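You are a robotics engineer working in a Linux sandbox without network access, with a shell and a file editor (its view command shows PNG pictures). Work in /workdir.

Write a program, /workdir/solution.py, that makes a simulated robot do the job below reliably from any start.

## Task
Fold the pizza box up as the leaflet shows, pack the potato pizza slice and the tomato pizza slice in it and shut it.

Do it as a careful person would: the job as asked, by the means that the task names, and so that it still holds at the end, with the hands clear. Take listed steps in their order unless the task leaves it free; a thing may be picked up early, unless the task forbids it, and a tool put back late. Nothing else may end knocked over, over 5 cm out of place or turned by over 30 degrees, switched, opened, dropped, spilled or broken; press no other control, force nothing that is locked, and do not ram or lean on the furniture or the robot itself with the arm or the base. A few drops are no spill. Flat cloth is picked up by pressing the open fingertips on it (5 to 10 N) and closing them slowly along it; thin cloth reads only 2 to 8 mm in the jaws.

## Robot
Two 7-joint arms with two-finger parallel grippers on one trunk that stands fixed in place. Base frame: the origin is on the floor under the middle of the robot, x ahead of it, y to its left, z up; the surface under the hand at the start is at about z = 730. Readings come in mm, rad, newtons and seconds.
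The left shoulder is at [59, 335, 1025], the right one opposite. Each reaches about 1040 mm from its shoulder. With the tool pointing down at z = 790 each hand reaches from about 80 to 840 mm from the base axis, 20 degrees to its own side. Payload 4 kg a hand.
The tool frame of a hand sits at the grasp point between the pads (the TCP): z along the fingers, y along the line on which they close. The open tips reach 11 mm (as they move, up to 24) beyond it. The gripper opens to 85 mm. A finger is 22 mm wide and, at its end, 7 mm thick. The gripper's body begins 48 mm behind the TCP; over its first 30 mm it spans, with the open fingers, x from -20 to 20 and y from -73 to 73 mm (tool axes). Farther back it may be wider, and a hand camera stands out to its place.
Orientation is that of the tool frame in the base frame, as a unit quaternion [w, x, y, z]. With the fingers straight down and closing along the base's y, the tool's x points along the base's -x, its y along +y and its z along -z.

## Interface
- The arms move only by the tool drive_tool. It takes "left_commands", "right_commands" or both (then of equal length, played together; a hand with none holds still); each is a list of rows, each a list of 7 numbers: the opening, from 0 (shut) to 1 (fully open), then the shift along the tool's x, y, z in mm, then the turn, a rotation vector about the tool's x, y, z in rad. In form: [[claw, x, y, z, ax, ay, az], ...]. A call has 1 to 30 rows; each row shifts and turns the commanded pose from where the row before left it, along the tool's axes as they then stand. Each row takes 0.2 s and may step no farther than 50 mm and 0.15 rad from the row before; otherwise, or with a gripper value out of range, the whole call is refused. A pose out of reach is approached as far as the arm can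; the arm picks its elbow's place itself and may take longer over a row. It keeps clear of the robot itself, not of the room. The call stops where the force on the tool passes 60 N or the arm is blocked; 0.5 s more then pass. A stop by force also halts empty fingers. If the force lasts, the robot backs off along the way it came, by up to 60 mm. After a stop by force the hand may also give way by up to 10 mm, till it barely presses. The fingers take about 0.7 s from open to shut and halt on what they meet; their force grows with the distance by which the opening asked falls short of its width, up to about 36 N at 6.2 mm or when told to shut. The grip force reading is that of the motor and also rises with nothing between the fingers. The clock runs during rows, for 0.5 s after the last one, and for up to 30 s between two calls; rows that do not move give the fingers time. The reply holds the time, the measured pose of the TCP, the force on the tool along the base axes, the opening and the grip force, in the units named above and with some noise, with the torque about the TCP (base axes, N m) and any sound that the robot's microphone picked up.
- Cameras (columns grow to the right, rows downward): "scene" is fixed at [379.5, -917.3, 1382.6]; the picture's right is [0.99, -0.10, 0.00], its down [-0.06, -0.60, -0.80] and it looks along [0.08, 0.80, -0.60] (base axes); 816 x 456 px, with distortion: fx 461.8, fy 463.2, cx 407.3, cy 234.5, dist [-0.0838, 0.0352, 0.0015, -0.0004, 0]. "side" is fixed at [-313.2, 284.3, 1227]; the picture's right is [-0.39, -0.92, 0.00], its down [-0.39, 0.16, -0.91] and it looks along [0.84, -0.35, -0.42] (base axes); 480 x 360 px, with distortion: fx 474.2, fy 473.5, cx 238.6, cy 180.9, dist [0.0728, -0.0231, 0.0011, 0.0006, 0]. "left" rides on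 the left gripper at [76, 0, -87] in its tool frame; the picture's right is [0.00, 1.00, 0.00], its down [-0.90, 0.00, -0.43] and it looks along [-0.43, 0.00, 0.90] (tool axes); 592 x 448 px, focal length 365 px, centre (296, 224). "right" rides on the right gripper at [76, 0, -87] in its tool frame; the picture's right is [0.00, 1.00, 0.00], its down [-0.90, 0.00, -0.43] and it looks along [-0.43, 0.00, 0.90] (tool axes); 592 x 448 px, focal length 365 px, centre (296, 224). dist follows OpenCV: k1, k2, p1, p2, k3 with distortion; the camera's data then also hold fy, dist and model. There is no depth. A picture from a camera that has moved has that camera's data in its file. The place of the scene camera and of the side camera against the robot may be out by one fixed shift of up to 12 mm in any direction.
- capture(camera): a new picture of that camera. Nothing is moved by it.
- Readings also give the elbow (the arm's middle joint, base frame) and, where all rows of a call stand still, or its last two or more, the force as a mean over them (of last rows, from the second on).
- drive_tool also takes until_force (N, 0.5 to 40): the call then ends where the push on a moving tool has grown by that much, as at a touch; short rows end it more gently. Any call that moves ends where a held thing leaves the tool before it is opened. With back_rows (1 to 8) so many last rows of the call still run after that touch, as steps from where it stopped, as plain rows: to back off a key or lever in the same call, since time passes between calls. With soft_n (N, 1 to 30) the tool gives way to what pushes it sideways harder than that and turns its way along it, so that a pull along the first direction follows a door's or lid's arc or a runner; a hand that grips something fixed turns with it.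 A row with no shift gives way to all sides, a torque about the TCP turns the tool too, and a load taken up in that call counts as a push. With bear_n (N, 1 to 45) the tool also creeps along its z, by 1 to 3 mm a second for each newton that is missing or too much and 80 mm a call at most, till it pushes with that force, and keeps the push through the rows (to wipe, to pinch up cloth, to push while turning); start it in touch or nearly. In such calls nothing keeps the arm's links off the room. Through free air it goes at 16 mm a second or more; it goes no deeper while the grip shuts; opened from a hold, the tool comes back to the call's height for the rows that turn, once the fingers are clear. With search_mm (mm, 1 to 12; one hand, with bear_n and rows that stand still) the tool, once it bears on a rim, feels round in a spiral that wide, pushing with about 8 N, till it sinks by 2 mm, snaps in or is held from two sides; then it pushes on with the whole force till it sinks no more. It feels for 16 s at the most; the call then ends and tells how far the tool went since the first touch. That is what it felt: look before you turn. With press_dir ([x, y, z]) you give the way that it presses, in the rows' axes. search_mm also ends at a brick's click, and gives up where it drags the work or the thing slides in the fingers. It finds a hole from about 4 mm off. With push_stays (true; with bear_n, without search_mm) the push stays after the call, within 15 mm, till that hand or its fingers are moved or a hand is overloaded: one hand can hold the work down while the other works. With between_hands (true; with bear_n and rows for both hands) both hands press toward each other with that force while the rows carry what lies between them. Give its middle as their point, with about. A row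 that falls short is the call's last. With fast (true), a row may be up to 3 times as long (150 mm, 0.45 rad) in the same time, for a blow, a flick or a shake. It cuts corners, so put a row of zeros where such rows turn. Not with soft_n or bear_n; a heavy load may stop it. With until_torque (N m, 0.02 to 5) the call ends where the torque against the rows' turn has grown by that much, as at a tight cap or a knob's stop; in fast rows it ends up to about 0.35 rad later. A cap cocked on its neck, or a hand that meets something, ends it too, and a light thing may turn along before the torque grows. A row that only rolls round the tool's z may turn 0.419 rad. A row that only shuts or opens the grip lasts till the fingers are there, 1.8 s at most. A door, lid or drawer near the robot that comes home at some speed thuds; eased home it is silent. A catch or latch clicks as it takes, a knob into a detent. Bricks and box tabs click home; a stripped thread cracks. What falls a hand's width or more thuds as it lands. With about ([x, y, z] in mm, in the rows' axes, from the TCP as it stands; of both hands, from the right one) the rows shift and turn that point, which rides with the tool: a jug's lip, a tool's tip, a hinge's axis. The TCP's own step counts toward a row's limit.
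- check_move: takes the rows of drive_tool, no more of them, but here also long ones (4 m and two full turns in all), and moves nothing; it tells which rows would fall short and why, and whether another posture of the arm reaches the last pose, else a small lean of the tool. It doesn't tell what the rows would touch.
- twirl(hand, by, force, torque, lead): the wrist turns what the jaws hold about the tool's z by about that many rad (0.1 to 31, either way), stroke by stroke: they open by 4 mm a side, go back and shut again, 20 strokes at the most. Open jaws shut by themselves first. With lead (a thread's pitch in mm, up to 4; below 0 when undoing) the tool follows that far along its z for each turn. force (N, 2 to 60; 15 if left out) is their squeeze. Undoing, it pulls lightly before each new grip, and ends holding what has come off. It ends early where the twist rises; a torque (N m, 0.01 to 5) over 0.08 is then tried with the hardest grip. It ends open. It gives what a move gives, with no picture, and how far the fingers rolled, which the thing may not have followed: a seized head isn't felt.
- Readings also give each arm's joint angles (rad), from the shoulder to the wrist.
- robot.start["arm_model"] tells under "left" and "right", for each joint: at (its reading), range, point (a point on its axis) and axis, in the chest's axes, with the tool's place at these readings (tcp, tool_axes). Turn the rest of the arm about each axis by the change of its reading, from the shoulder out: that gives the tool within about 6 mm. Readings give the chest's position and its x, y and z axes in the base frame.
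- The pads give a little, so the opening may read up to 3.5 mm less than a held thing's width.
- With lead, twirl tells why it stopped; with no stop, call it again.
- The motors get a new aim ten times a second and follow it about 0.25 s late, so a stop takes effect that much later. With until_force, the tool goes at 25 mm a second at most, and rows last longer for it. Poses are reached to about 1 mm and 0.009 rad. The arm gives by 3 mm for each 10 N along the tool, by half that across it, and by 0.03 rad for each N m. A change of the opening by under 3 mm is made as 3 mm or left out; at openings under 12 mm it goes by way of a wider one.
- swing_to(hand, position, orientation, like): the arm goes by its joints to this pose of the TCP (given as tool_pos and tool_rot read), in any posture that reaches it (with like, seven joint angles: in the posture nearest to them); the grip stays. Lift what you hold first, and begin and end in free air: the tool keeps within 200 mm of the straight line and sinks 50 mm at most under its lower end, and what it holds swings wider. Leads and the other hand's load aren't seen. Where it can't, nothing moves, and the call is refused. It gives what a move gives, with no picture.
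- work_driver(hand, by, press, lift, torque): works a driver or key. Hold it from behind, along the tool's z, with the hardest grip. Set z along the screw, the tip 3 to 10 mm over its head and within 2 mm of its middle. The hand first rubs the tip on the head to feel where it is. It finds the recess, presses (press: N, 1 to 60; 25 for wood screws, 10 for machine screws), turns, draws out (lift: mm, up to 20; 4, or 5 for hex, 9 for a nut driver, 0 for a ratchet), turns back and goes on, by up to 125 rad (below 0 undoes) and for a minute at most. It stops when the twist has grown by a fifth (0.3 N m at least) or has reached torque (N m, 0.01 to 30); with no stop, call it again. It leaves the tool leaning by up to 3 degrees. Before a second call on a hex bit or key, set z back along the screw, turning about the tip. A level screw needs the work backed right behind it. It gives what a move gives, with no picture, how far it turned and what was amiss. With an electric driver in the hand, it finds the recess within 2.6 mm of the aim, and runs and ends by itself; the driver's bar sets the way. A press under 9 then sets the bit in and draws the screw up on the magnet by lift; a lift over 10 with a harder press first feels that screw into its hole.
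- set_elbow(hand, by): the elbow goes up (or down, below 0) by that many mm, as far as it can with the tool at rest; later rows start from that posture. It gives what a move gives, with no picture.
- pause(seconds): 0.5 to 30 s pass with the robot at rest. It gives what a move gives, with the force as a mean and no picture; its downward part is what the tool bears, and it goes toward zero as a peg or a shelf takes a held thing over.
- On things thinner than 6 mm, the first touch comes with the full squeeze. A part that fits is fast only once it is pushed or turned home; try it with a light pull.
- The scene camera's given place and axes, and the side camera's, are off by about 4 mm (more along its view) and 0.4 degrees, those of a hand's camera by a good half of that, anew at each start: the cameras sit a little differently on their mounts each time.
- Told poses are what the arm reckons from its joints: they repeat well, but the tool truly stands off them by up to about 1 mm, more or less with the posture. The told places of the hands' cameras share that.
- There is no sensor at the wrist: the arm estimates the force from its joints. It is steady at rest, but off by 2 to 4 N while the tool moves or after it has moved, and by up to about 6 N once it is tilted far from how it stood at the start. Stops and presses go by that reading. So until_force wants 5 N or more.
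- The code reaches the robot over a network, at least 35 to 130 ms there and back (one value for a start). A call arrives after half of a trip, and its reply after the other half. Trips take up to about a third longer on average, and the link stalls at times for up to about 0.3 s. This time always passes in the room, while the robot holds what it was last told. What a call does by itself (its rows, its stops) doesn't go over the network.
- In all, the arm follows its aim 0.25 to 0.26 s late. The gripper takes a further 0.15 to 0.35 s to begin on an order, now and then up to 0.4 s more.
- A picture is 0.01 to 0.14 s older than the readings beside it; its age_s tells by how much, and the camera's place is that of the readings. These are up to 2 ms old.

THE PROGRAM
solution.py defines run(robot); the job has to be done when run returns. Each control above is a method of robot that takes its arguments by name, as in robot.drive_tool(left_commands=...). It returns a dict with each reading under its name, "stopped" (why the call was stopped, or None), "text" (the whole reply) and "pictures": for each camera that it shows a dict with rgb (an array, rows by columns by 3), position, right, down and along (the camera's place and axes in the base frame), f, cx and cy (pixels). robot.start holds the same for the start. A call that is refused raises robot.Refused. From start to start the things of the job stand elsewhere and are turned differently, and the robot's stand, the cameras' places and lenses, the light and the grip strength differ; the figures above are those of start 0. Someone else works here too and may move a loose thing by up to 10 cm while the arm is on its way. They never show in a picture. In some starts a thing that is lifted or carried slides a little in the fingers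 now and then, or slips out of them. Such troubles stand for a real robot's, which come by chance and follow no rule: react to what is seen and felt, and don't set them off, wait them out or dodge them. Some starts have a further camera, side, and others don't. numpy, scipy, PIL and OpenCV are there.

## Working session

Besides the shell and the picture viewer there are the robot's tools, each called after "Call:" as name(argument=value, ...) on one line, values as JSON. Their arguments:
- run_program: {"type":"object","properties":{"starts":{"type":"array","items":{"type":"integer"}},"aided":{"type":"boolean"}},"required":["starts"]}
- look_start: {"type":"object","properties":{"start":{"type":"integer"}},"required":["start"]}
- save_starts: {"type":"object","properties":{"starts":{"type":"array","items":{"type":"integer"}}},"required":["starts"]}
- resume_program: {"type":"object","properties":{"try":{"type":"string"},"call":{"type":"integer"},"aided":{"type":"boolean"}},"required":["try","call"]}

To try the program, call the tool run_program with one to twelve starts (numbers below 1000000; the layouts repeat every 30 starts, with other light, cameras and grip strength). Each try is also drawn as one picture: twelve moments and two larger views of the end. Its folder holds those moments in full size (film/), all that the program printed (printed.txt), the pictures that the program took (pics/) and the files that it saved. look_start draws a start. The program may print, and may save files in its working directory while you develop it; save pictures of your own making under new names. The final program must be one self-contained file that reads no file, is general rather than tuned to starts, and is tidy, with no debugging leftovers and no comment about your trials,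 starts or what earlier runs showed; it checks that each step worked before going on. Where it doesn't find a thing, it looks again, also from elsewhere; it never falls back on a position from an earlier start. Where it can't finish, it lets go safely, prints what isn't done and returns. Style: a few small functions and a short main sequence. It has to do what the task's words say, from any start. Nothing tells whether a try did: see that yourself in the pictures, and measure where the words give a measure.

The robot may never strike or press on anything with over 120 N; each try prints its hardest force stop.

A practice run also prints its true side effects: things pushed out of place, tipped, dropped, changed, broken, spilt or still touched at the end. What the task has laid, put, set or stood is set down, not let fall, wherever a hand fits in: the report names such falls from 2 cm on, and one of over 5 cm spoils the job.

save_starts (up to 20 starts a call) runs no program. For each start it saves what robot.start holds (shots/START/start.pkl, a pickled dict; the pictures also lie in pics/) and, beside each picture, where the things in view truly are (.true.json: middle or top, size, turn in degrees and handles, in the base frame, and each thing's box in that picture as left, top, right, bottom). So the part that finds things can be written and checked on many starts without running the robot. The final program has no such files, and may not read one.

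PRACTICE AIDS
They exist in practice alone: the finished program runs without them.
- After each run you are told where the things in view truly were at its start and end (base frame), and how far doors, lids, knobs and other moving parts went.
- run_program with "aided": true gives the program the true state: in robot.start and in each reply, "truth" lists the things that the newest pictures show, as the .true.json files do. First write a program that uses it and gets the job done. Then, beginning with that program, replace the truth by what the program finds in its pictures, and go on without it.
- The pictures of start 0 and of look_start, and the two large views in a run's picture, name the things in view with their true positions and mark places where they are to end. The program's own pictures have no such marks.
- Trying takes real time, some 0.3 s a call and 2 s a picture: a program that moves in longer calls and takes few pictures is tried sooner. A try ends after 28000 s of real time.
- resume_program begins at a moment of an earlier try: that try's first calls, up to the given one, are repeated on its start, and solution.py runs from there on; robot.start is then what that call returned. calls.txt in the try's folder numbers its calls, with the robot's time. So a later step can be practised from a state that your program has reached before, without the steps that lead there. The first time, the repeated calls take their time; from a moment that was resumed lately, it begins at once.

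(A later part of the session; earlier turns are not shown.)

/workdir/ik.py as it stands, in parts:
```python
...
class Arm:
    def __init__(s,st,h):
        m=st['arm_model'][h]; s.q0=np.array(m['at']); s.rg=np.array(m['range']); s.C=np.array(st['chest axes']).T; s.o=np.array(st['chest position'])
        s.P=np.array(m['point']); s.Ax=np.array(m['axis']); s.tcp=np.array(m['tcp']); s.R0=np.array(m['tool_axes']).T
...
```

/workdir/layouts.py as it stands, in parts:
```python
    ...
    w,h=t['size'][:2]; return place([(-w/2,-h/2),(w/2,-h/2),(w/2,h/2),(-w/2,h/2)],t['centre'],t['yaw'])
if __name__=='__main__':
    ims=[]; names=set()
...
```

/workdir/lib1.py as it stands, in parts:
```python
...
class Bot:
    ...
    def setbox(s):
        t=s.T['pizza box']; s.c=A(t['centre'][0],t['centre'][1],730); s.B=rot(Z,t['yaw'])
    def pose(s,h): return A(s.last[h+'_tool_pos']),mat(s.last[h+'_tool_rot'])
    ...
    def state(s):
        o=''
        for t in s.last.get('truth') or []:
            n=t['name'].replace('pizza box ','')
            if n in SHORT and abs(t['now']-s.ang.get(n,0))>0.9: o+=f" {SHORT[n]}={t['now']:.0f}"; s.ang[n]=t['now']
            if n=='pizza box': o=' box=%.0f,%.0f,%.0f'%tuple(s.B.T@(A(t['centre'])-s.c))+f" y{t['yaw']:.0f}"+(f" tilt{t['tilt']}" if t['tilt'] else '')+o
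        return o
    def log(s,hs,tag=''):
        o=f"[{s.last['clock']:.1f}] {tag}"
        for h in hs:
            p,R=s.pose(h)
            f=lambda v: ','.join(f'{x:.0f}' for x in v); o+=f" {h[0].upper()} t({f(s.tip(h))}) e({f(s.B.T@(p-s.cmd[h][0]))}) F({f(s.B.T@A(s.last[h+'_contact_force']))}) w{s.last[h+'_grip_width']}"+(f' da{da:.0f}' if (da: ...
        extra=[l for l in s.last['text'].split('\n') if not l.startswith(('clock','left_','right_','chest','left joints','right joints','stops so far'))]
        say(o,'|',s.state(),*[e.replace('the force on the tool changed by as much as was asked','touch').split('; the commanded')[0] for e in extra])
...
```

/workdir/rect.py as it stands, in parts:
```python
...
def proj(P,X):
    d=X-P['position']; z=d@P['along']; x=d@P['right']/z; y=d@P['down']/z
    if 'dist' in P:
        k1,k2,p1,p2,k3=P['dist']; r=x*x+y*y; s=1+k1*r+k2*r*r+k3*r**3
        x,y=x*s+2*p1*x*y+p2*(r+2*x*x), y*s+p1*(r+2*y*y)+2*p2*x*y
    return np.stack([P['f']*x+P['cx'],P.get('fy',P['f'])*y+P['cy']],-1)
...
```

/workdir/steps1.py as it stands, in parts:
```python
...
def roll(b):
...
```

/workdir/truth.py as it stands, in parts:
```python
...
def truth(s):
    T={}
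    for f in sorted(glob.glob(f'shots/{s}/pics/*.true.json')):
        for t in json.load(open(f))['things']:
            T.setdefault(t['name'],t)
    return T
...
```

```bash
cd /workdir; python - <<'E'
import pickle,numpy as np,cv2
from rect import proj
from truth import truth
np.set_printoptions(suppress=True,precision=2,linewidth=200)
for s in range(0,30,2):
    d=pickle.load(open(f'shots/{s}/start.pkl','rb')); T=truth(s); o=f'{s} '
    for h in ('left','right'):
        P=d['pictures'][h]; im=cv2.GaussianBlur(P['rgb'].astype(np.float32),(0,0),1.5)[:260]+1
        a=np.log(im[...,0]/im[...,1]); b=np.log(im[...,2]/im[...,1]); g=(a<-0.05)&(b<-0.03)&(im[...,1]>50)
        o+=f'| {h[0]} tab {np.median(im[g],0).round()} {np.percentile(a[g],[5,50,95])} {np.percentile(b[g],[50])} '
        c=[proj(P,np.array(t['centre'])) for n,t in T.items() if 'pivot' in t]; c=[im[int(v),int(u)] for u,v in c if 0<u<590 and 0<v<255]
        if c: c=np.median(c,0); o+=f'card {c.round()} {np.log(c[[0,2]]/c[1])}'
    print(o)
ims=[]
for r in (12,16):
    V=pickle.load(open(f'runs/040_start{r}/views.pkl','rb')); ims+=[cv2.resize(v['rgb'],None,fx=.6,fy=.6,interpolation=cv2.INTER_AREA) for v in V]
cv2.imwrite('v/m.png',np.vstack([np.hstack(ims[i:i+5]) for i in range(0,20,5)])[...,::-1])
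E
```

```text
0 | l tab [127. 147. 119.] [-0.16 -0.15 -0.13] [-0.22] card [193. 161. 116.] [ 0.18 -0.33]| r tab [126. 145. 114.] [-0.15 -0.14 -0.12] [-0.24] card [173. 142.  99.] [ 0.2  -0.36]
2 | l tab [125. 147. 118.] [-0.18 -0.16 -0.12] [-0.23] card [181. 154. 109.] [ 0.16 -0.35]| r tab [121. 138. 107.] [-0.14 -0.13 -0.12] [-0.26] card [174. 141.  97.] [ 0.21 -0.38]
4 | l tab [160. 182. 138.] [-0.14 -0.12 -0.09] [-0.28] card [236. 194. 130.] [ 0.2 -0.4]| r tab [132. 149. 113.] [-0.13 -0.12 -0.11] [-0.27] card [230. 188. 128.] [ 0.2  -0.39]
6 | l tab [148. 166. 125.] [-0.12 -0.11 -0.1 ] [-0.29] card [212. 172. 115.] [ 0.21 -0.4 ]| r tab [119. 132.  99.] [-0.12 -0.1  -0.09] [-0.29] card [167. 132.  87.] [ 0.23 -0.42]
8 | l tab [112. 129. 102.] [-0.15 -0.13 -0.1 ] [-0.23] card [181. 147. 104.] [ 0.2  -0.35]| r tab [102. 119.  94.] [-0.17 -0.16 -0.14] [-0.24] card [148. 123.  87.] [ 0.19 -0.35]
10 | l tab [151. 164. 137.] [-0.1  -0.08 -0.06] [-0.18] card [155. 119.  82.] [ 0.26 -0.37]| r tab [160. 179. 141.] [-0.12 -0.11 -0.1 ] [-0.24] card [173. 137.  93.] [ 0.23 -0.39]
12 | l tab [147. 171. 134.] [-0.17 -0.16 -0.12] [-0.25] card [213. 180. 125.] [ 0.17 -0.36]| r tab [125. 145. 113.] [-0.16 -0.15 -0.13] [-0.25] card [196. 164. 114.] [ 0.18 -0.36]
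14 | l tab [128. 144. 112.] [-0.13 -0.12 -0.09] [-0.26] card [159. 130.  89.] [ 0.2  -0.38]| r tab [120. 137. 105.] [-0.14 -0.13 -0.12] [-0.27] card [158. 128.  86.] [ 0.21 -0.4 ]
16 | l tab [124. 143. 111.] [-0.15 -0.14 -0.12] [-0.26] | r tab [118. 137. 106.] [-0.17 -0.16 -0.15] [-0.26] card [170. 142.  97.] [ 0.18 -0.38]
18 | l tab [129. 155. 129.] [-0.19 -0.18 -0.15] [-0.19] card [192. 166. 122.] [ 0.15 -0.3 ]| r tab [104. 118.  93.] [-0.14 -0.13 -0.1 ] [-0.24] card [150. 120.  86.] [ 0.22 -0.34]
20 | l tab [145. 174. 149.] [-0.19 -0.18 -0.15] [-0.15] card [208. 181. 138.] [ 0.14 -0.27]| r tab [138. 171. 149.] [-0.23 -0.22 -0.16] [-0.14] card [190. 170. 132.] [ 0.11 -0.25]
22 | l tab [152. 171. 142.] [-0.13 -0.11 -0.08] [-0.18] card [209. 171. 125.] [ 0.2  -0.31]| r tab [153. 180. 156.] [-0.18 -0.17 -0.12] [-0.15] card [199. 171. 134.] [ 0.15 -0.24]
24 | l tab [133. 155. 129.] [-0.16 -0.15 -0.11] [-0.18] card [192. 161. 119.] [ 0.18 -0.3 ]| r tab [143. 171. 145.] [-0.19 -0.17 -0.14] [-0.16] card [194. 167. 126.] [ 0.15 -0.28]
26 | l tab [145. 164. 130.] [-0.13 -0.12 -0.1 ] [-0.24] card [217. 176. 124.] [ 0.21 -0.35]| r tab [122. 143. 111.] [-0.17 -0.16 -0.14] [-0.25] card [181. 152. 107.] [ 0.17 -0.35]
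28 | l tab [143. 156. 121.] [-0.1  -0.09 -0.07] [-0.25] card [199. 158. 108.] [ 0.23 -0.37]| r tab [139. 160. 125.] [-0.15 -0.14 -0.13] [-0.24] card [203. 168. 118.] [ 0.19 -0.35]
```

View /workdir/v/m.png

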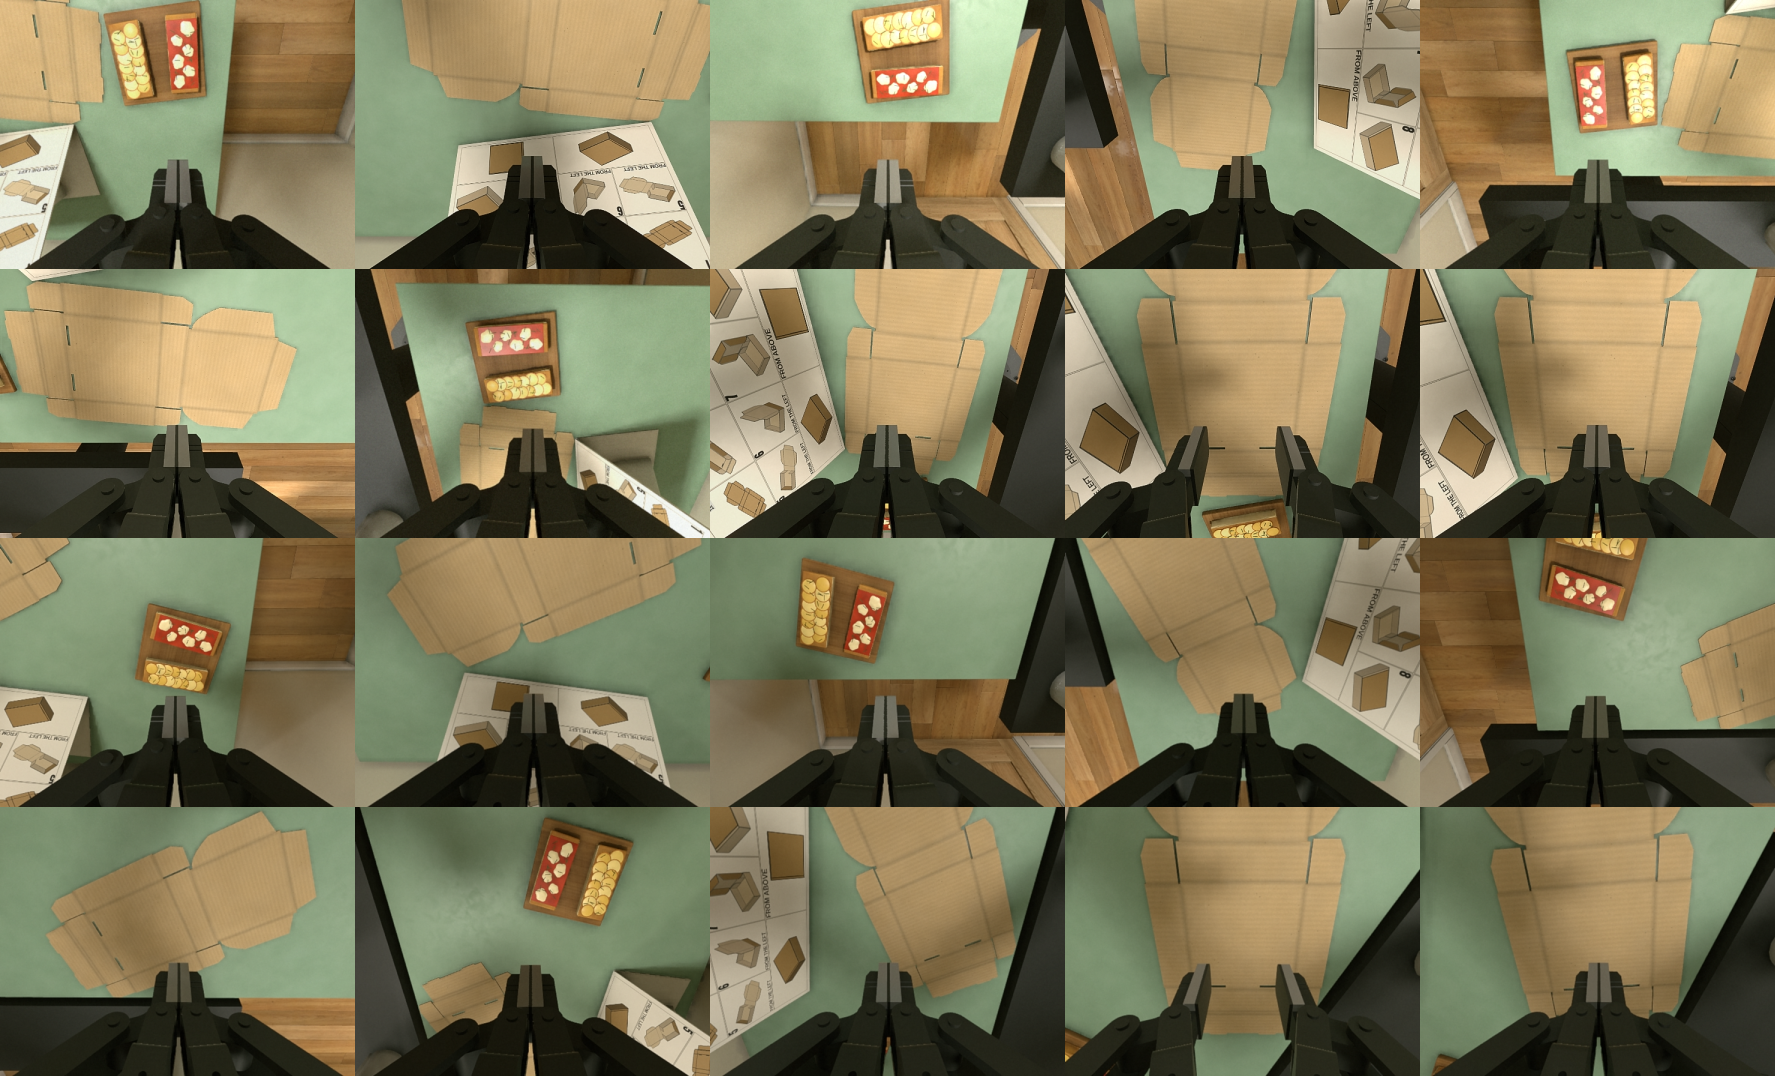

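```bash
mkdir -p /workdir/src; cd /workdir/src; cat > a_base.py <<'E'
"""Fold the pizza box, pack both slices and shut it.

Lengths are in mm and angles in degrees. The box frame lies on the table under the
middle of the box's floor: y points from the front wall to the lid, z points up.
"""
import re

import cv2
import numpy as np
from scipy.spatial.transform import Rotation

TABLE = 730.0
L, R = "left", "right"
X, Y, Z = np.eye(3)


class Trouble(Exception):
    """A step did not work and could not be put right."""


# ---------------------------------------------------------------- geometry

def vec(*values):
    return np.array(values, float)


def cs(angle):
    return vec(np.cos(np.radians(angle)), np.sin(np.radians(angle)))


def turn(axis, angle):
    return Rotation.from_rotvec(np.radians(angle) * np.asarray(axis, float)).as_matrix()


def wrap(angle, period=360.0):
    return (angle + period / 2) % period - period / 2


def pointing(z, x):
    """Tool axes with the fingers along z and the camera's side toward x."""
    z = z / np.linalg.norm(z)
    y = np.cross(z, x)
    y /= np.linalg.norm(y)
    return np.column_stack([np.cross(y, z), y, z])


def upright(azimuth, to_y=0.0, to_x=0.0):
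    """Fingers down with the camera toward azimuth, then the wrist leant toward +y and +x."""
    return turn(Y, to_x) @ turn(X, -to_y) @ pointing(-Z, vec(*cs(azimuth), 0))


def tip_reach(width):
    """How far the fingertips stand beyond the TCP at this opening."""
    return np.sqrt(57.5 ** 2 - (width / 2 - 5.7) ** 2) - 33.7


# ---------------------------------------------------------------- the box's model

CARD = 2.6


def both_halves(half):
    return half + [(-x, y) for x, y in reversed(half)]


def blank_panels():
    """name: (parent, a point of the crease, outward direction, outline), all in the flat blank."""
    panels = {
        "floor": (None, (0, 0), (1, 0), both_halves([(86.5, -91.5), (86.5, 91.5)])),
        "front": ("floor", (0, -91.5), (0, -1), both_halves([(88.5, -91.5), (88.5, -141.5)])),
        "top": ("front", (0, -141.5), (0, -1), both_halves([(88.5, -141.5), (88.5, -148)])),
        "inner": ("top", (0, -148), (0, -1), both_halves(
            [(83, -148), (83, -196), (64, -196), (62, -199.3), (33, -199.3), (31, -196)])),
        "back": ("floor", (0, 91.5), (0, 1), both_halves([(88.5, 91.5), (88.5, 142)])),
        "lid": ("back", (0, 142), (0, 1), both_halves([(82, 142), (82, 315)])),
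        "flap": ("lid", (0, 315), (0, 1), both_halves([(77, 315), (66, 357)])),
    }
    for sx in (1, -1):
        def mirrored(outline, sy=1):
            return [(sx * x, sy * y) for x, y in outline]
        panels["side", sx] = ("floor", (sx * 86.5, 0), (sx, 0), mirrored(
            [(86.5, -88.3), (136.5, -88.3), (136.5, 88.3), (86.5, 88.3)]))
        panels["wing", sx] = ("lid", (sx * 82, 0), (sx, 0), mirrored(
            [(82, 147), (95, 152), (110, 170), (124, 195), (124, 292), (82, 309)]))
        for sy in (1, -1):
            panels["ear", sx, sy] = (("side", sx), (0, sy * 88.3), (0, sy), mirrored(
                [(90, 88.3), (134.5, 88.3), (134.5, 137), (124, 147.3), (90, 147.3)], sy))
    return panels


PANELS = blank_panels()


class Box:
    """Where the box lies and how far each of its creases is folded."""

    def __init__(self, x, y, yaw):
        self.state = {"x": x, "y": y, "yaw": yaw, **dict.fromkeys(PANELS, 0.0)}

    def __getitem__(self, key):
        return self.state[key]

    def changed(self, changes):
        other = Box(0, 0, 0)
        other.state = {**self.state, **changes}
        return other

    def frame(self):
        return vec(self["x"], self["y"], TABLE), turn(Z, self["yaw"])

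    def placements(self):
        """For each panel the (shift, rotation) that takes its flat points into the base frame."""
        origin, axes = self.frame()
        placed = {None: (origin + CARD / 2 * Z, axes)}
        for name, (parent, point, outward, _) in PANELS.items():
            shift, axes = placed[parent]
            folded = axes @ turn(np.cross(vec(*outward, 0), Z), self[name])
            placed[name] = (shift + (axes - folded) @ vec(*point, 0), folded)
        return placed

    def outlines(self):
        placed = self.placements()
        return {name: placed[name][0] + np.array(panel[3]) @ placed[name][1][:, :2].T
                for name, panel in PANELS.items()}
E
cat > b_vision.py <<'E'


# ---------------------------------------------------------------- vision

def edge_samples(spacing=7.0):
    """Points along all panels' edges: panel number, flat point and flat direction of the edge."""
    rows = []
    for number, panel in enumerate(PANELS.values()):
        outline = np.array(panel[3], float)
        for a, b in zip(outline, np.roll(outline, -1, axis=0)):
            length = np.linalg.norm(b - a)
            count = int(length // spacing)
            for t in (np.arange(count) + 0.5) / max(count, 1):
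                rows.append((number, *(a + t * (b - a)), *((b - a) / length)))
    rows = np.array(rows)
    return rows[:, 0].astype(int), rows[:, 1:3], rows[:, 3:]


EDGE_PANEL, EDGE_POINT, EDGE_ALONG = edge_samples()


def edge_points(box):
    """The edge samples in the base frame, with their edges' directions and panels' normals."""
    placed = box.placements()
    shift = np.array([placed[name][0] for name in PANELS])[EDGE_PANEL]
    axes = np.array([placed[name][1] for name in PANELS])[EDGE_PANEL]
    return (shift + np.einsum("nij,nj->ni", axes[:, :, :2], EDGE_POINT),
            np.einsum("nij,nj->ni", axes[:, :, :2], EDGE_ALONG), axes[:, :, 2])


def sample(image, pixels):
    pixels = pixels.astype(np.float32)
    return cv2.remap(image, pixels[..., 0], pixels[..., 1], cv2.INTER_LINEAR)


class View:
    """A picture from a hand's camera, its pixels sorted into table and card by their colour."""

    def __init__(self, picture, mount, opening):
        self.mount = mount
        self.position = np.array(picture["position"], float)
        self.axes = np.column_stack([picture[key] for key in ("right", "down", "along")])
        self.focal, self.centre = picture["f"], vec(picture["cx"], picture["cy"]) - 0.5
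        rgb = cv2.GaussianBlur(picture["rgb"].astype(np.float32), (0, 0), 0.8) + 1
        rows, columns = np.indices(rgb.shape[:2])
        beside = np.maximum(0, np.abs(columns - self.centre[0]) - 42 - 1.6 * opening)
        self.clear = rows < self.centre[1] + 0.085 * self.focal + 0.6 * beside
        lit = self.clear & (rgb.max(axis=2) > 35)
        red, blue = np.log(rgb[..., 0] / rgb[..., 1]), np.log(rgb[..., 2] / rgb[..., 1])
        green = lit & (red < -0.04) & (blue < -0.08)
        self.red = (red - (np.median(red[green]) if green.any() else -0.14)) / 0.335
        self.blue = blue - (np.median(blue[green]) if green.any() else -0.23)
        self.bright = rgb[..., 1]
        self.table = (lit & (self.red < 0.28) & (np.abs(self.blue) < 0.13)).astype(np.float32)
        self.card = (lit & (self.red > 0.7) & (self.red < 1.9)).astype(np.float32)

    def camera(self, mount=None):
        mount = self.mount if mount is None else mount
        return self.position + self.axes @ mount[:3], self.axes @ turn(mount[3:], 1)

    def project(self, points, mount=None):
        position, axes = self.camera(mount)
        local = (points - position) @ axes
        return self.centre + self.focal * local[..., :2] / np.maximum(local[..., 2:], 5)

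    def silhouette(self, box):
        mask = np.zeros(self.clear.shape, np.uint8)
        for outline in box.outlines().values():
            cv2.fillPoly(mask, [np.round(self.project(outline) * 8).astype(np.int32)], 1, shift=3)
        return mask

    def overlap(self, box):
        """Card pixels less table pixels under the box's silhouette."""
        return float(np.sum((self.card - self.table)[self.silhouette(box) > 0]))

    def find_edges(self, box, reach):
        """For the silhouette's samples: numbers, outward normals and where card meets table."""
        points, along, normal = edge_points(box)
        pixels = self.project(points)
        out = (self.project(points + along) - pixels) @ [[0, 1], [-1, 0]]
        out /= np.linalg.norm(out, axis=1, keepdims=True) + 1e-9
        mask = self.silhouette(box).astype(np.float32)
        steps = vec(-5, -2.5, 2.5, 5)[:, None, None]
        covered = sample(mask, pixels + steps * out) > 0.2
        before, after = covered[:2].any(axis=0), covered[2:].any(axis=0)
        out[after] *= -1
        index = np.flatnonzero(before != after)
        if not len(index):
            return index, out[index], pixels[index]
        pixels, out = pixels[index], out[index]
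        skin = np.abs(np.sum((self.project(points + normal * CARD / 2)[index] - pixels) * out, 1))
        pixels = pixels + skin[:, None] * out
        offsets = np.arange(-reach - 3, reach + 4.0)
        line = pixels[:, None] + offsets[:, None] * out[:, None]
        red, card, table = (sample(image, line) for image in (self.red, self.card, self.table))
        inner, outer = red[:, 3:-4], red[:, 4:-3]
        crossing = (inner >= 0.5) & (outer < 0.5) & (card[:, 1:-6] > 0.5) & (table[:, 6:-1] > 0.5)
        place = offsets[3:-4] + (inner - 0.5) / np.maximum(inner - outer, 1e-6)
        place = np.where(crossing, place, np.inf)
        place = place[np.arange(len(index)), np.abs(place).argmin(axis=1)]
        found = np.isfinite(place)
        place = (place - skin)[found]
        return index[found], out[found], pixels[found] + place[:, None] * out[found]


def fit_box(box, views, spread, reaches=(12, 8, 5, 3, 3), calibrate=False):
    """Fit the named parts of the box's state to its silhouettes in the views.

    spread tells for each of them how far off it may be. With calibrate, the cameras' mounts
    are fitted too. Returns the box and the number of edge samples that agree with it.
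    """
    keys = list(spread)
    mounts = list({id(view.mount): view.mount for view in views}.values()) if calibrate else []
    scale = vec(*spread.values(), *[2.3, 2.3, 2.3, 0.25, 0.25, 0.25] * len(mounts))
    prior = vec(*[box[key] for key in keys], *[0] * 6 * len(mounts))
    values = np.concatenate([prior[:len(keys)], *mounts])

    def unpack(values):
        fitted = values[len(keys):].reshape(-1, 6)
        return box.changed(dict(zip(keys, values))), {id(m): f for m, f in zip(mounts, fitted)}

    def misses(values):
        trial, fitted = unpack(values)
        points = edge_points(trial)[0]
        return np.concatenate([
            np.sum((view.project(points[index], fitted.get(id(view.mount))) - edge) * out, axis=1)
            for view, (index, out, edge) in zip(views, edges)])

    for reach in reaches:
        edges = [view.find_edges(unpack(values)[0], reach) for view in views]
        miss = misses(values)
        slope = np.column_stack([(misses(values + 0.01 * step) - miss) / 0.01
                                 for step in np.diag(scale)])
        change = np.zeros(len(values))
        for _ in range(6):
            weight = 0.3 / (1 + ((miss + slope @ change) / (0.25 * reach)) ** 2)
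            change = -np.linalg.solve(slope.T * weight @ slope + np.eye(len(values)),
                                      slope.T * weight @ miss + (values - prior) / scale)
        values = values + change * scale
        for mount in mounts:
            mount[:] = unpack(values)[1][id(mount)]
    return unpack(values)[0], int(np.sum(np.abs(misses(values)) < 1.5))


CELL = 4.0
MAP_CORNER = vec(100, -900)
MAP_SIZE = (250, 400)


def map_cells(points):
    """Base-frame points as (column, row) of the table's map."""
    return ((points[..., :2] - MAP_CORNER) / CELL)[..., ::-1]


def table_map(views):
    """The table from above: where any view shows bare table, and where the views show card."""
    rows, columns = np.indices(MAP_SIZE) * CELL
    points = np.dstack([rows + MAP_CORNER[0], columns + MAP_CORNER[1], np.full(MAP_SIZE, TABLE)])
    table, card, seen = np.zeros((3, *MAP_SIZE), np.float32)
    for view in views:
        pixels = view.project(points)
        table += sample(view.table, pixels) > 0.9
        card += sample(view.card, pixels)
        seen += sample(view.clear.astype(np.float32), pixels)
    bare = cv2.morphologyEx((table > 0).astype(np.uint8), cv2.MORPH_OPEN, np.ones((2, 2)))
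    return bare, card / np.maximum(seen, 1) * (1 - bare)


def footprint(box, margin=0.0):
    """The cells of the table's map that the box covers."""
    mask = np.zeros(MAP_SIZE, np.uint8)
    for outline in box.outlines().values():
        cv2.fillPoly(mask, [np.round(map_cells(outline) * 8).astype(np.int32)], 1, shift=3)
    return cv2.distanceTransform(1 - mask, cv2.DIST_L2, 3) * CELL <= margin


def find_blank(views):
    """The flat blank's place by a search over the whole table, or None."""
    bare, card = table_map(views)
    half = 100
    middle = MAP_CORNER + half * CELL
    best = (0.0, None)
    for yaw in range(0, 360, 4):
        trial = Box(*middle, yaw)
        inside, near = (footprint(trial, margin)[:2 * half + 1, :2 * half + 1].astype(np.float32)
                        for margin in (0, 24))
        score = (cv2.filter2D(card - 2.0 * bare, -1, inside / inside.sum())
                 + cv2.filter2D(bare.astype(np.float32), -1, (near - inside) / (near - inside).sum()))
        row, column = np.unravel_index(score.argmax(), MAP_SIZE)
        if score.max() > best[0]:
            best = (score.max(), Box(*(MAP_CORNER + CELL * vec(row, column)), yaw))
    if best[0] < 0.9:
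        return None
    box, support = fit_box(best[1], views, {"x": 10, "y": 10, "yaw": 5})
    return box if support > 150 else None
E
cd ..; cat > tv.py <<'E'
import pickle,sys,time
exec(open('src/a_base.py').read()+open('src/b_vision.py').read())
np.set_printoptions(suppress=True,precision=2,linewidth=200)
def draw(v,rgb,box,reach=3):
    im=cv2.resize(rgb,None,fx=2,fy=2,interpolation=cv2.INTER_CUBIC)[...,::-1].copy()
    for o in box.outlines().values(): cv2.polylines(im,[np.round((v.project(o)*2+.5)*8).astype(np.int32)],True,(255,0,0),1,cv2.LINE_AA,3)
    for p in v.find_edges(box,reach)[2]: cv2.circle(im,tuple(np.round(p*2+.5).astype(int).tolist()),2,(0,0,255),-1)
    return im
if __name__=='__main__':
  res=[]; maps=[]
  for r in (5,12,14,16):
    V=pickle.load(open(f'runs/040_start{r}/views.pkl','rb')); M={L:np.zeros(6),R:np.zeros(6)}
    t0=time.process_time(); views=[View(p,M[p['hand']],0) for p in V[:8]]; box=find_blank(views); t1=time.process_time()
    t=V[0]['truth']['pizza box']; print(r,t['centre'],t['yaw']%360,vec(box['x'],box['y'],box['yaw']),t1-t0)
    views.append(View(V[8],M[R],40))
    box,n=fit_box(box,views,{'x':10,'y':10,'yaw':5},calibrate=True); print('  ',vec(box['x'],box['y'],box['yaw']),n,M[L],M[R],time.process_time()-t1)
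    for v in views:
        i,out,e=v.find_edges(box,4); pts=edge_points(box)[0]; m=np.sum((e-v.project(pts[i]))*out,1); d=np.linalg.norm(pts[i]-v.position,axis=1)
        res+=[(k,x*dd/365) for k,x,dd in zip(i,m,d)]
    b,c=table_map(views[:8]); maps.append(np.dstack([footprint(box)*255,b*200,c*255]).astype(np.uint8)[::-1,::-1])
  res=np.array(res); names=list(PANELS)
  G={}
  for k,m in res:
    k=int(k); p=EDGE_POINT[k]; n=names[EDGE_PANEL[k]]; n=n if isinstance(n,str) else n[0]+(str(n[2]) if len(n)>2 else '')
    G.setdefault((n,round(abs(p[0])),round(p[1])),[]).append(m)
  last=None
  for k in sorted(G):
    if len(G[k])>3: print(('\n'+k[0] if k[0]!=last else ''),f'({k[1]},{k[2]}):{np.median(G[k]):.1f}',end=''); last=k[0]
  cv2.imwrite('v/m.png',np.vstack([np.hstack(maps),cv2.resize(np.hstack([draw(views[5],V[5]['rgb'],box),draw(views[8],V[8]['rgb'],box)]),(1600,605),interpolation=cv2.INTER_AREA)]))
E
python tv.py
```

```text
5 [438.0, -254.0, 731.0] 144.0 [ 436.51 -252.75  144.59] 2.14268451
   [ 436.11 -252.94  144.45] 590 [ 0.06 -1.73 -3.53  0.08 -0.21  0.04] [ 0.11 -0.64 -0.75 -0.01 -0.12  0.04] 0.25610824899999995
12 [425.0, -170.0, 731.0] 174.0 [ 425.36 -170.51  174.46] 2.1834139949999996
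   [ 425.77 -169.1   174.38] 727 [-0.27 -2.6   3.64  0.06 -0.   -0.1 ] [ 0.04 -0.66  3.2  -0.23 -0.03 -0.05] 0.2493694470000003
14 [449.0, -344.0, 731.0] 168.0 [ 450.87 -340.18  167.58] 2.160836379
   [ 449.78 -341.    168.07] 561 [-0.24 -0.55 -0.31  0.05 -0.04  0.04] [ 0.06 -2.59  4.96  0.02  0.09 -0.04] 0.2337881510000006
16 [359.0, -224.0, 731.0] 203.0 [ 358.97 -223.04  203.15] 2.1770407709999997
   [ 358.66 -223.58  203.38] 702 [ 0.8  -1.11  0.69  0.13  0.04  0.26] [-1.44 -1.47 -1.47  0.05  0.1  -0.26] 0.25246711400000166

back (85,142):3.1
ear-1 (94,-147):0.1 (103,-147):0.1 (111,-147):0.1 (120,-147):0.1 (127,-145):-0.8 (132,-140):-3.2 (134,-133):-2.6 (134,-125):0.2 (134,-117):0.3 (134,-109):0.3 (134,-100):0.3 (134,-92):0.2
ear1 (90,144):0.5 (103,147):-0.6 (111,147):-0.5 (120,147):-0.7 (127,145):-1.1 (132,140):-3.4 (134,92):0.2 (134,100):0.1 (134,109):0.2 (134,117):0.3 (134,125):0.1 (134,133):-3.0
flap (4,357):-0.1 (11,357):0.1 (18,357):-0.0 (26,357):-0.0 (33,357):-0.0 (40,357):0.1 (48,357):-0.0 (55,357):-0.1 (62,357):-0.0 (67,354):-0.4 (69,346):-0.2 (71,340):0.0 (72,332):0.1 (74,326):0.2 (76,318):0.5
inner (4,-196):-0.2 (12,-196):-0.2 (19,-196):-0.2 (27,-196):-0.3 (37,-199):-0.5 (44,-199):-0.6 (51,-199):-0.6 (58,-199):-0.5 (69,-196):-0.2 (78,-196):-0.5 (83,-192):-2.1 (83,-184):-1.4 (83,-176):-0.9 (83,-168):-0.5 (83,-160):0.1 (83,-152):0.7
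lid (78,315):1.1 (82,146):1.5 (82,311):1.0
side (136,-85):-0.1 (136,-78):0.1 (136,-71):0.1 (136,-64):0.1 (136,-57):0.2 (136,-49):0.1 (136,-42):0.1 (136,-35):0.1 (136,-28):0.1 (136,-21):0.1 (136,-14):0.2 (136,-7):0.1 (136,0):0.1 (136,7):0.1 (136,14):0.1 (136,21):0.1 (136,28):0.0 (136,35):0.1 (136,42):0.1 (136,49):0.1 (136,57):0.0 (136,64):0.1 (136,71):0.0 (136,78):-0.0 (136,85):-0.1
wing (86,308):-0.1 (92,305):-0.0 (98,155):0.1 (100,302):0.1 (102,161):0.8 (106,299):0.2 (108,167):0.9 (112,173):0.7 (114,296):0.2 (115,179):1.0 (119,186):0.7 (120,293):0.2 (122,192):0.4 (124,199):0.1 (124,206):0.1 (124,214):0.1 (124,221):0.1 (124,229):0.1 (124,236):0.1 (124,244):0.1 (124,251):0.1 (124,258):0.1 (124,266):0.2 (124,273):0.1 (124,281):0.1 (124,288):0.0
```

View /workdir/v/m.png

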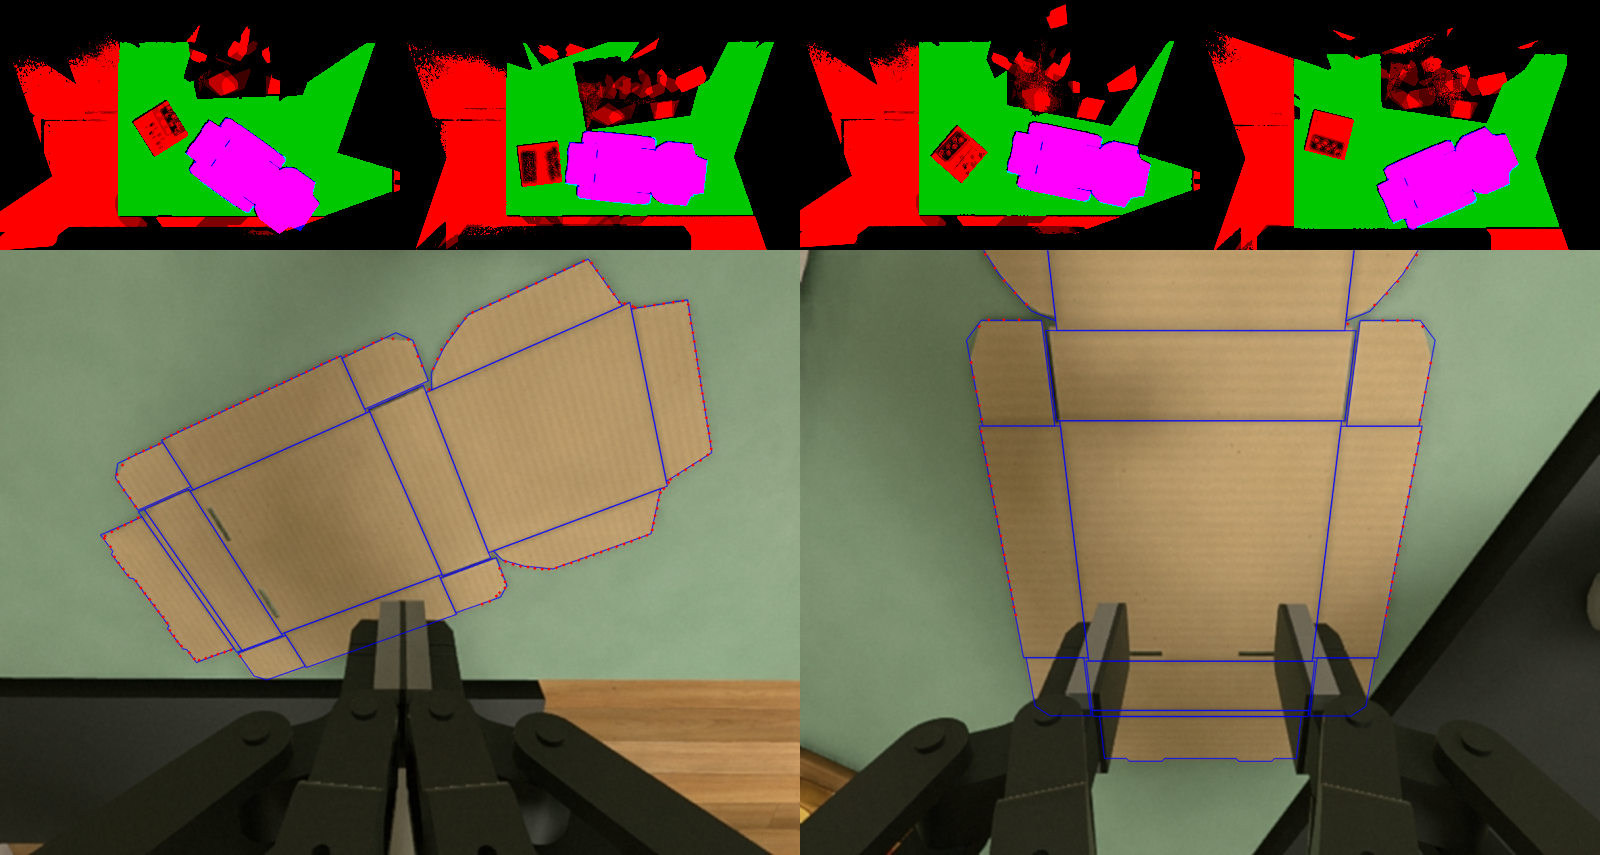

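```bash
cd /workdir; ./lg 027 130 | tail -32 | cut -c1-140; python - <<'E'
s=open('src/a_base.py').read()
s=s.replace("[(83, -148), (83, -196), (64, -196), (62, -199.3), (33, -199.3), (31, -196)]","[(84, -148), (80.7, -195.8), (64, -195.8), (62, -198.8), (33, -198.8), (31, -195.8)]")
s=s.replace("[(90, 88.3), (134.5, 88.3), (134.5, 137), (124, 147.3), (90, 147.3)]","[(89.7, 88.3), (134.7, 88.3), (134.7, 126), (124.5, 147), (89.7, 147)]")
s=s.replace("[(82, 147), (95, 152), (110, 170), (124, 195), (124, 292), (82, 309)]","[(82, 147), (96, 152.5), (111, 170), (124, 194), (124, 292), (82, 309)]")
s=s.replace("[(82, 142), (82, 315)]","[(83, 142), (83, 315)]").replace("[(77, 315), (66, 357)]","[(77.7, 315), (65.6, 357)]")
open('src/a_base.py','w').write(s)
E
sed -n '/^def run/,$p' runs/017_start8/solution.py; ./lg 017 130 | tail -32 | head -12
```

```text
resumed from /workdir/runs/017_start8/state.pkl
[109.2]  R t(-0,-154,17) e(-0,0,2) F(2,0,2) w0.0 L t(-0,-210,4) e(-0,0,0) F(-0,-1,-1) w0.0 |0,0,1 y177 RFE=87 LFE=84 RS=71 L
[111.7] load R t(-1,-154,10) e(-1,0,15) F(6,5,24) w0.0 L t(1,-202,0) e(1,-8,1) F(1,-12,4) w0.0 |0,0,1 y177 LFE=88 RFE=89
[114.3] a50 L t(0,-189,33) e(0,-9,1) F(2,-14,5) w0.0 |0,0,1 y177 WT=5 IW=37
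[116.4] back L t(0,-217,22) e(1,-1,-0) F(-1,1,0) w0.0 |0,0,1 y177 WT=-1 IW=14
[118.9]  R t(-0,35,11) e(0,1,1) F(2,-0,1) w0.0 |1,1,2 y177 LFE=84 RFE=87
[120.3]  R t(0,36,8) e(0,-1,16) F(8,1,31) w0.0 |-0,1,1 y177
[122.4] c55 L t(-1,-184,31) e(-1,-5,1) F(1,-6,4) w0.0 |-0,2,1 y177 IW=48 WT=12
[124.8] c150 L t(-1,-122,16) e(-1,-2,0) F(-2,-3,3) w0.0 |-0,2,1 y177 IW=148 WT=10
[127.1] back L t(0,-163,52) e(0,-1,-0) F(-1,-2,-1) w60.8 |-0,2,1 y177 IW=76 WT=1
[128.2] under L t(-0,-135,26) e(-0,-0,0) F(-2,-3,-1) w60.8 |-0,2,1 y177
[129.3] load L t(-1,-125,25) e(-1,-2,-0) F(-3,-7,1) w61.2 |-0,2,1 y177
[130.9] f40 L t(-1,-115,53) e(-1,-4,-1) F(-1,-8,-2) w61.6 |-0,2,1 y177 IW=79 WT=3 FW=29
[132.1] f65 L t(-1,-92,72) e(-1,-4,2) F(-1,-10,5) w61.6 |-0,2,1 y177 IW=84 FW=61
[134.0] back L t(0,-121,34) e(0,-0,-0) F(-1,-4,-0) w70.6 |-0,2,1 y177 IW=76 WT=1 FW=27
[135.8] seat L t(-0,-102,57) e(-0,-2,-0) F(-1,-4,-3) w67.5 |0,0,1 y177 FW=44
[137.5] f80 L t(-1,-81,70) e(-0,-2,0) F(-2,-8,-2) w65.1 |0,0,1 y177 FW=78
[138.7] w42 L t(-0,-87,60) e(-0,-2,-1) F(-1,-6,-2) w42.9 |0,0,1 y177 FW=80 LFE=86
[140.8] d178 L t(-0,-76,58) e(-0,3,6) F(-0,-3,8) w37.8 |0,0,1 y177 IW=75 FW=91 RFE=103 LFE=102 RS=73 LS=73
[141.8] d190 L t(-0,-73,59) e(-0,6,11) F(2,1,14) w36.3 |0,0,1 y177 IW=77 FW=94 RFE=108 LFE=107 RS=74 LS=74
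[143.3] d214 L t(-1,-70,60) e(-0,12,22) F(6,6,30) w28.5 da3 |0,0,1 y177 IW=79 WT=3 RFE=110 LFE=109 RS=76 LS=76
[144.9] d3 L t(-1,-73,59) e(-1,12,31) F(9,4,46) w20.7 |-1,-0,1 y177 WT=5 LFE=111 RFE=111 RS=77 LS=77
[146.1] d4 L t(-1,-77,59) e(-1,10,35) F(11,-0,53) w11.3 |-1,-0,1 y177 WT=7
[147.6] shut L t(-2,-81,59) e(-2,7,35) F(11,-4,53) w0.0 |-1,-0,1 y177 WT=11 IW=76 LFE=112 RFE=113 RS=78 LS=78
ANG LS=78 RS=78 LFE=112 RFE=113 LBE=85 RBE=87 FW=94 WT=12 IW=76 BW=0 LID=-0 LW=0 RW=0
def run(robot):
    b=Bot(robot); b.setbox()
    ready(b)
    for sx in (1,-1):
        side(b,sx); b.setbox()
    for h in (R_,L):
        o=OTHER[h]; a,p=hold(b,o)
        b.go(o,a); b.go(o,p,5)
        for sx in (-1,1) if h==R_ else (1,-1): ear(b,h,sx,16 if sx>0 else 20)
        b.both({o:[b.W((0,OWN[o]*30,20),lean(o,30)),b.W((0,OWN[o]*130,100),lean(o,30))],h:[b.W((0,OWN[h]*100,100),lean(h,20))]})
        b.setbox()
    allang(b); front(b)
    b.snap('scene','s'); b.snap('left','l'); b.snap('right','r'); allang(b)
[78.8]  L t(1,-131,100) e(1,-1,0) F(-2,-1,-0) w0.0 R t(-0,101,102) e(-0,1,2) F(1,0,2) w0.0 |-1,1,1 y177
[80.2]  R t(1,30,12) e(0,0,2) F(2,-0,2) w0.0 |0,0,1 y177
[81.5]  R t(1,31,8) e(1,-1,16) F(8,-0,30) w0.0 |0,0,1 y177
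[83.4] ear L t(125,-127,22) e(1,-0,-0) F(-0,-1,-1) w0.0 |0,0,1 y177
[86.3] e90 L t(80,-101,23) e(1,-0,1) F(-1,-2,1) w60.1 |-1,-0,1 y177 RFE=90 RS=84
[87.7] e130 L t(80,-61,22) e(1,-0,-0) F(-1,-1,-0) w60.1 |-1,-0,1 y177 RFE=136 RS=78
[89.8] squeeze L t(80,-60,22) e(1,-0,0) F(0,-0,-0) w16.0 |-1,-0,1 y177 RFE=162 RS=88
[92.7] off L t(80,-99,75) e(0,-0,-1) F(-0,-1,-1) w60.5 |-1,-0,1 y177 RFE=87 RS=71
[94.9] ear L t(-125,-126,22) e(-0,-0,-0) F(-1,-0,1) w0.0 |-1,-0,1 y177
[97.6] e90 L t(-79,-101,21) e(0,-0,-1) F(0,-2,1) w59.7 |-1,-0,1 y177 LFE=90 LS=84
[99.0] e130 L t(-79,-61,21) e(1,-1,-1) F(-0,-2,0) w59.7 |-1,-0,1 y177 LFE=133 LS=78
[101.1] squeeze L t(-80,-61,22) e(-0,-0,0) F(-0,-1,0) w19.9 |-1,-0,1 y177 LFE=156 LS=89
```

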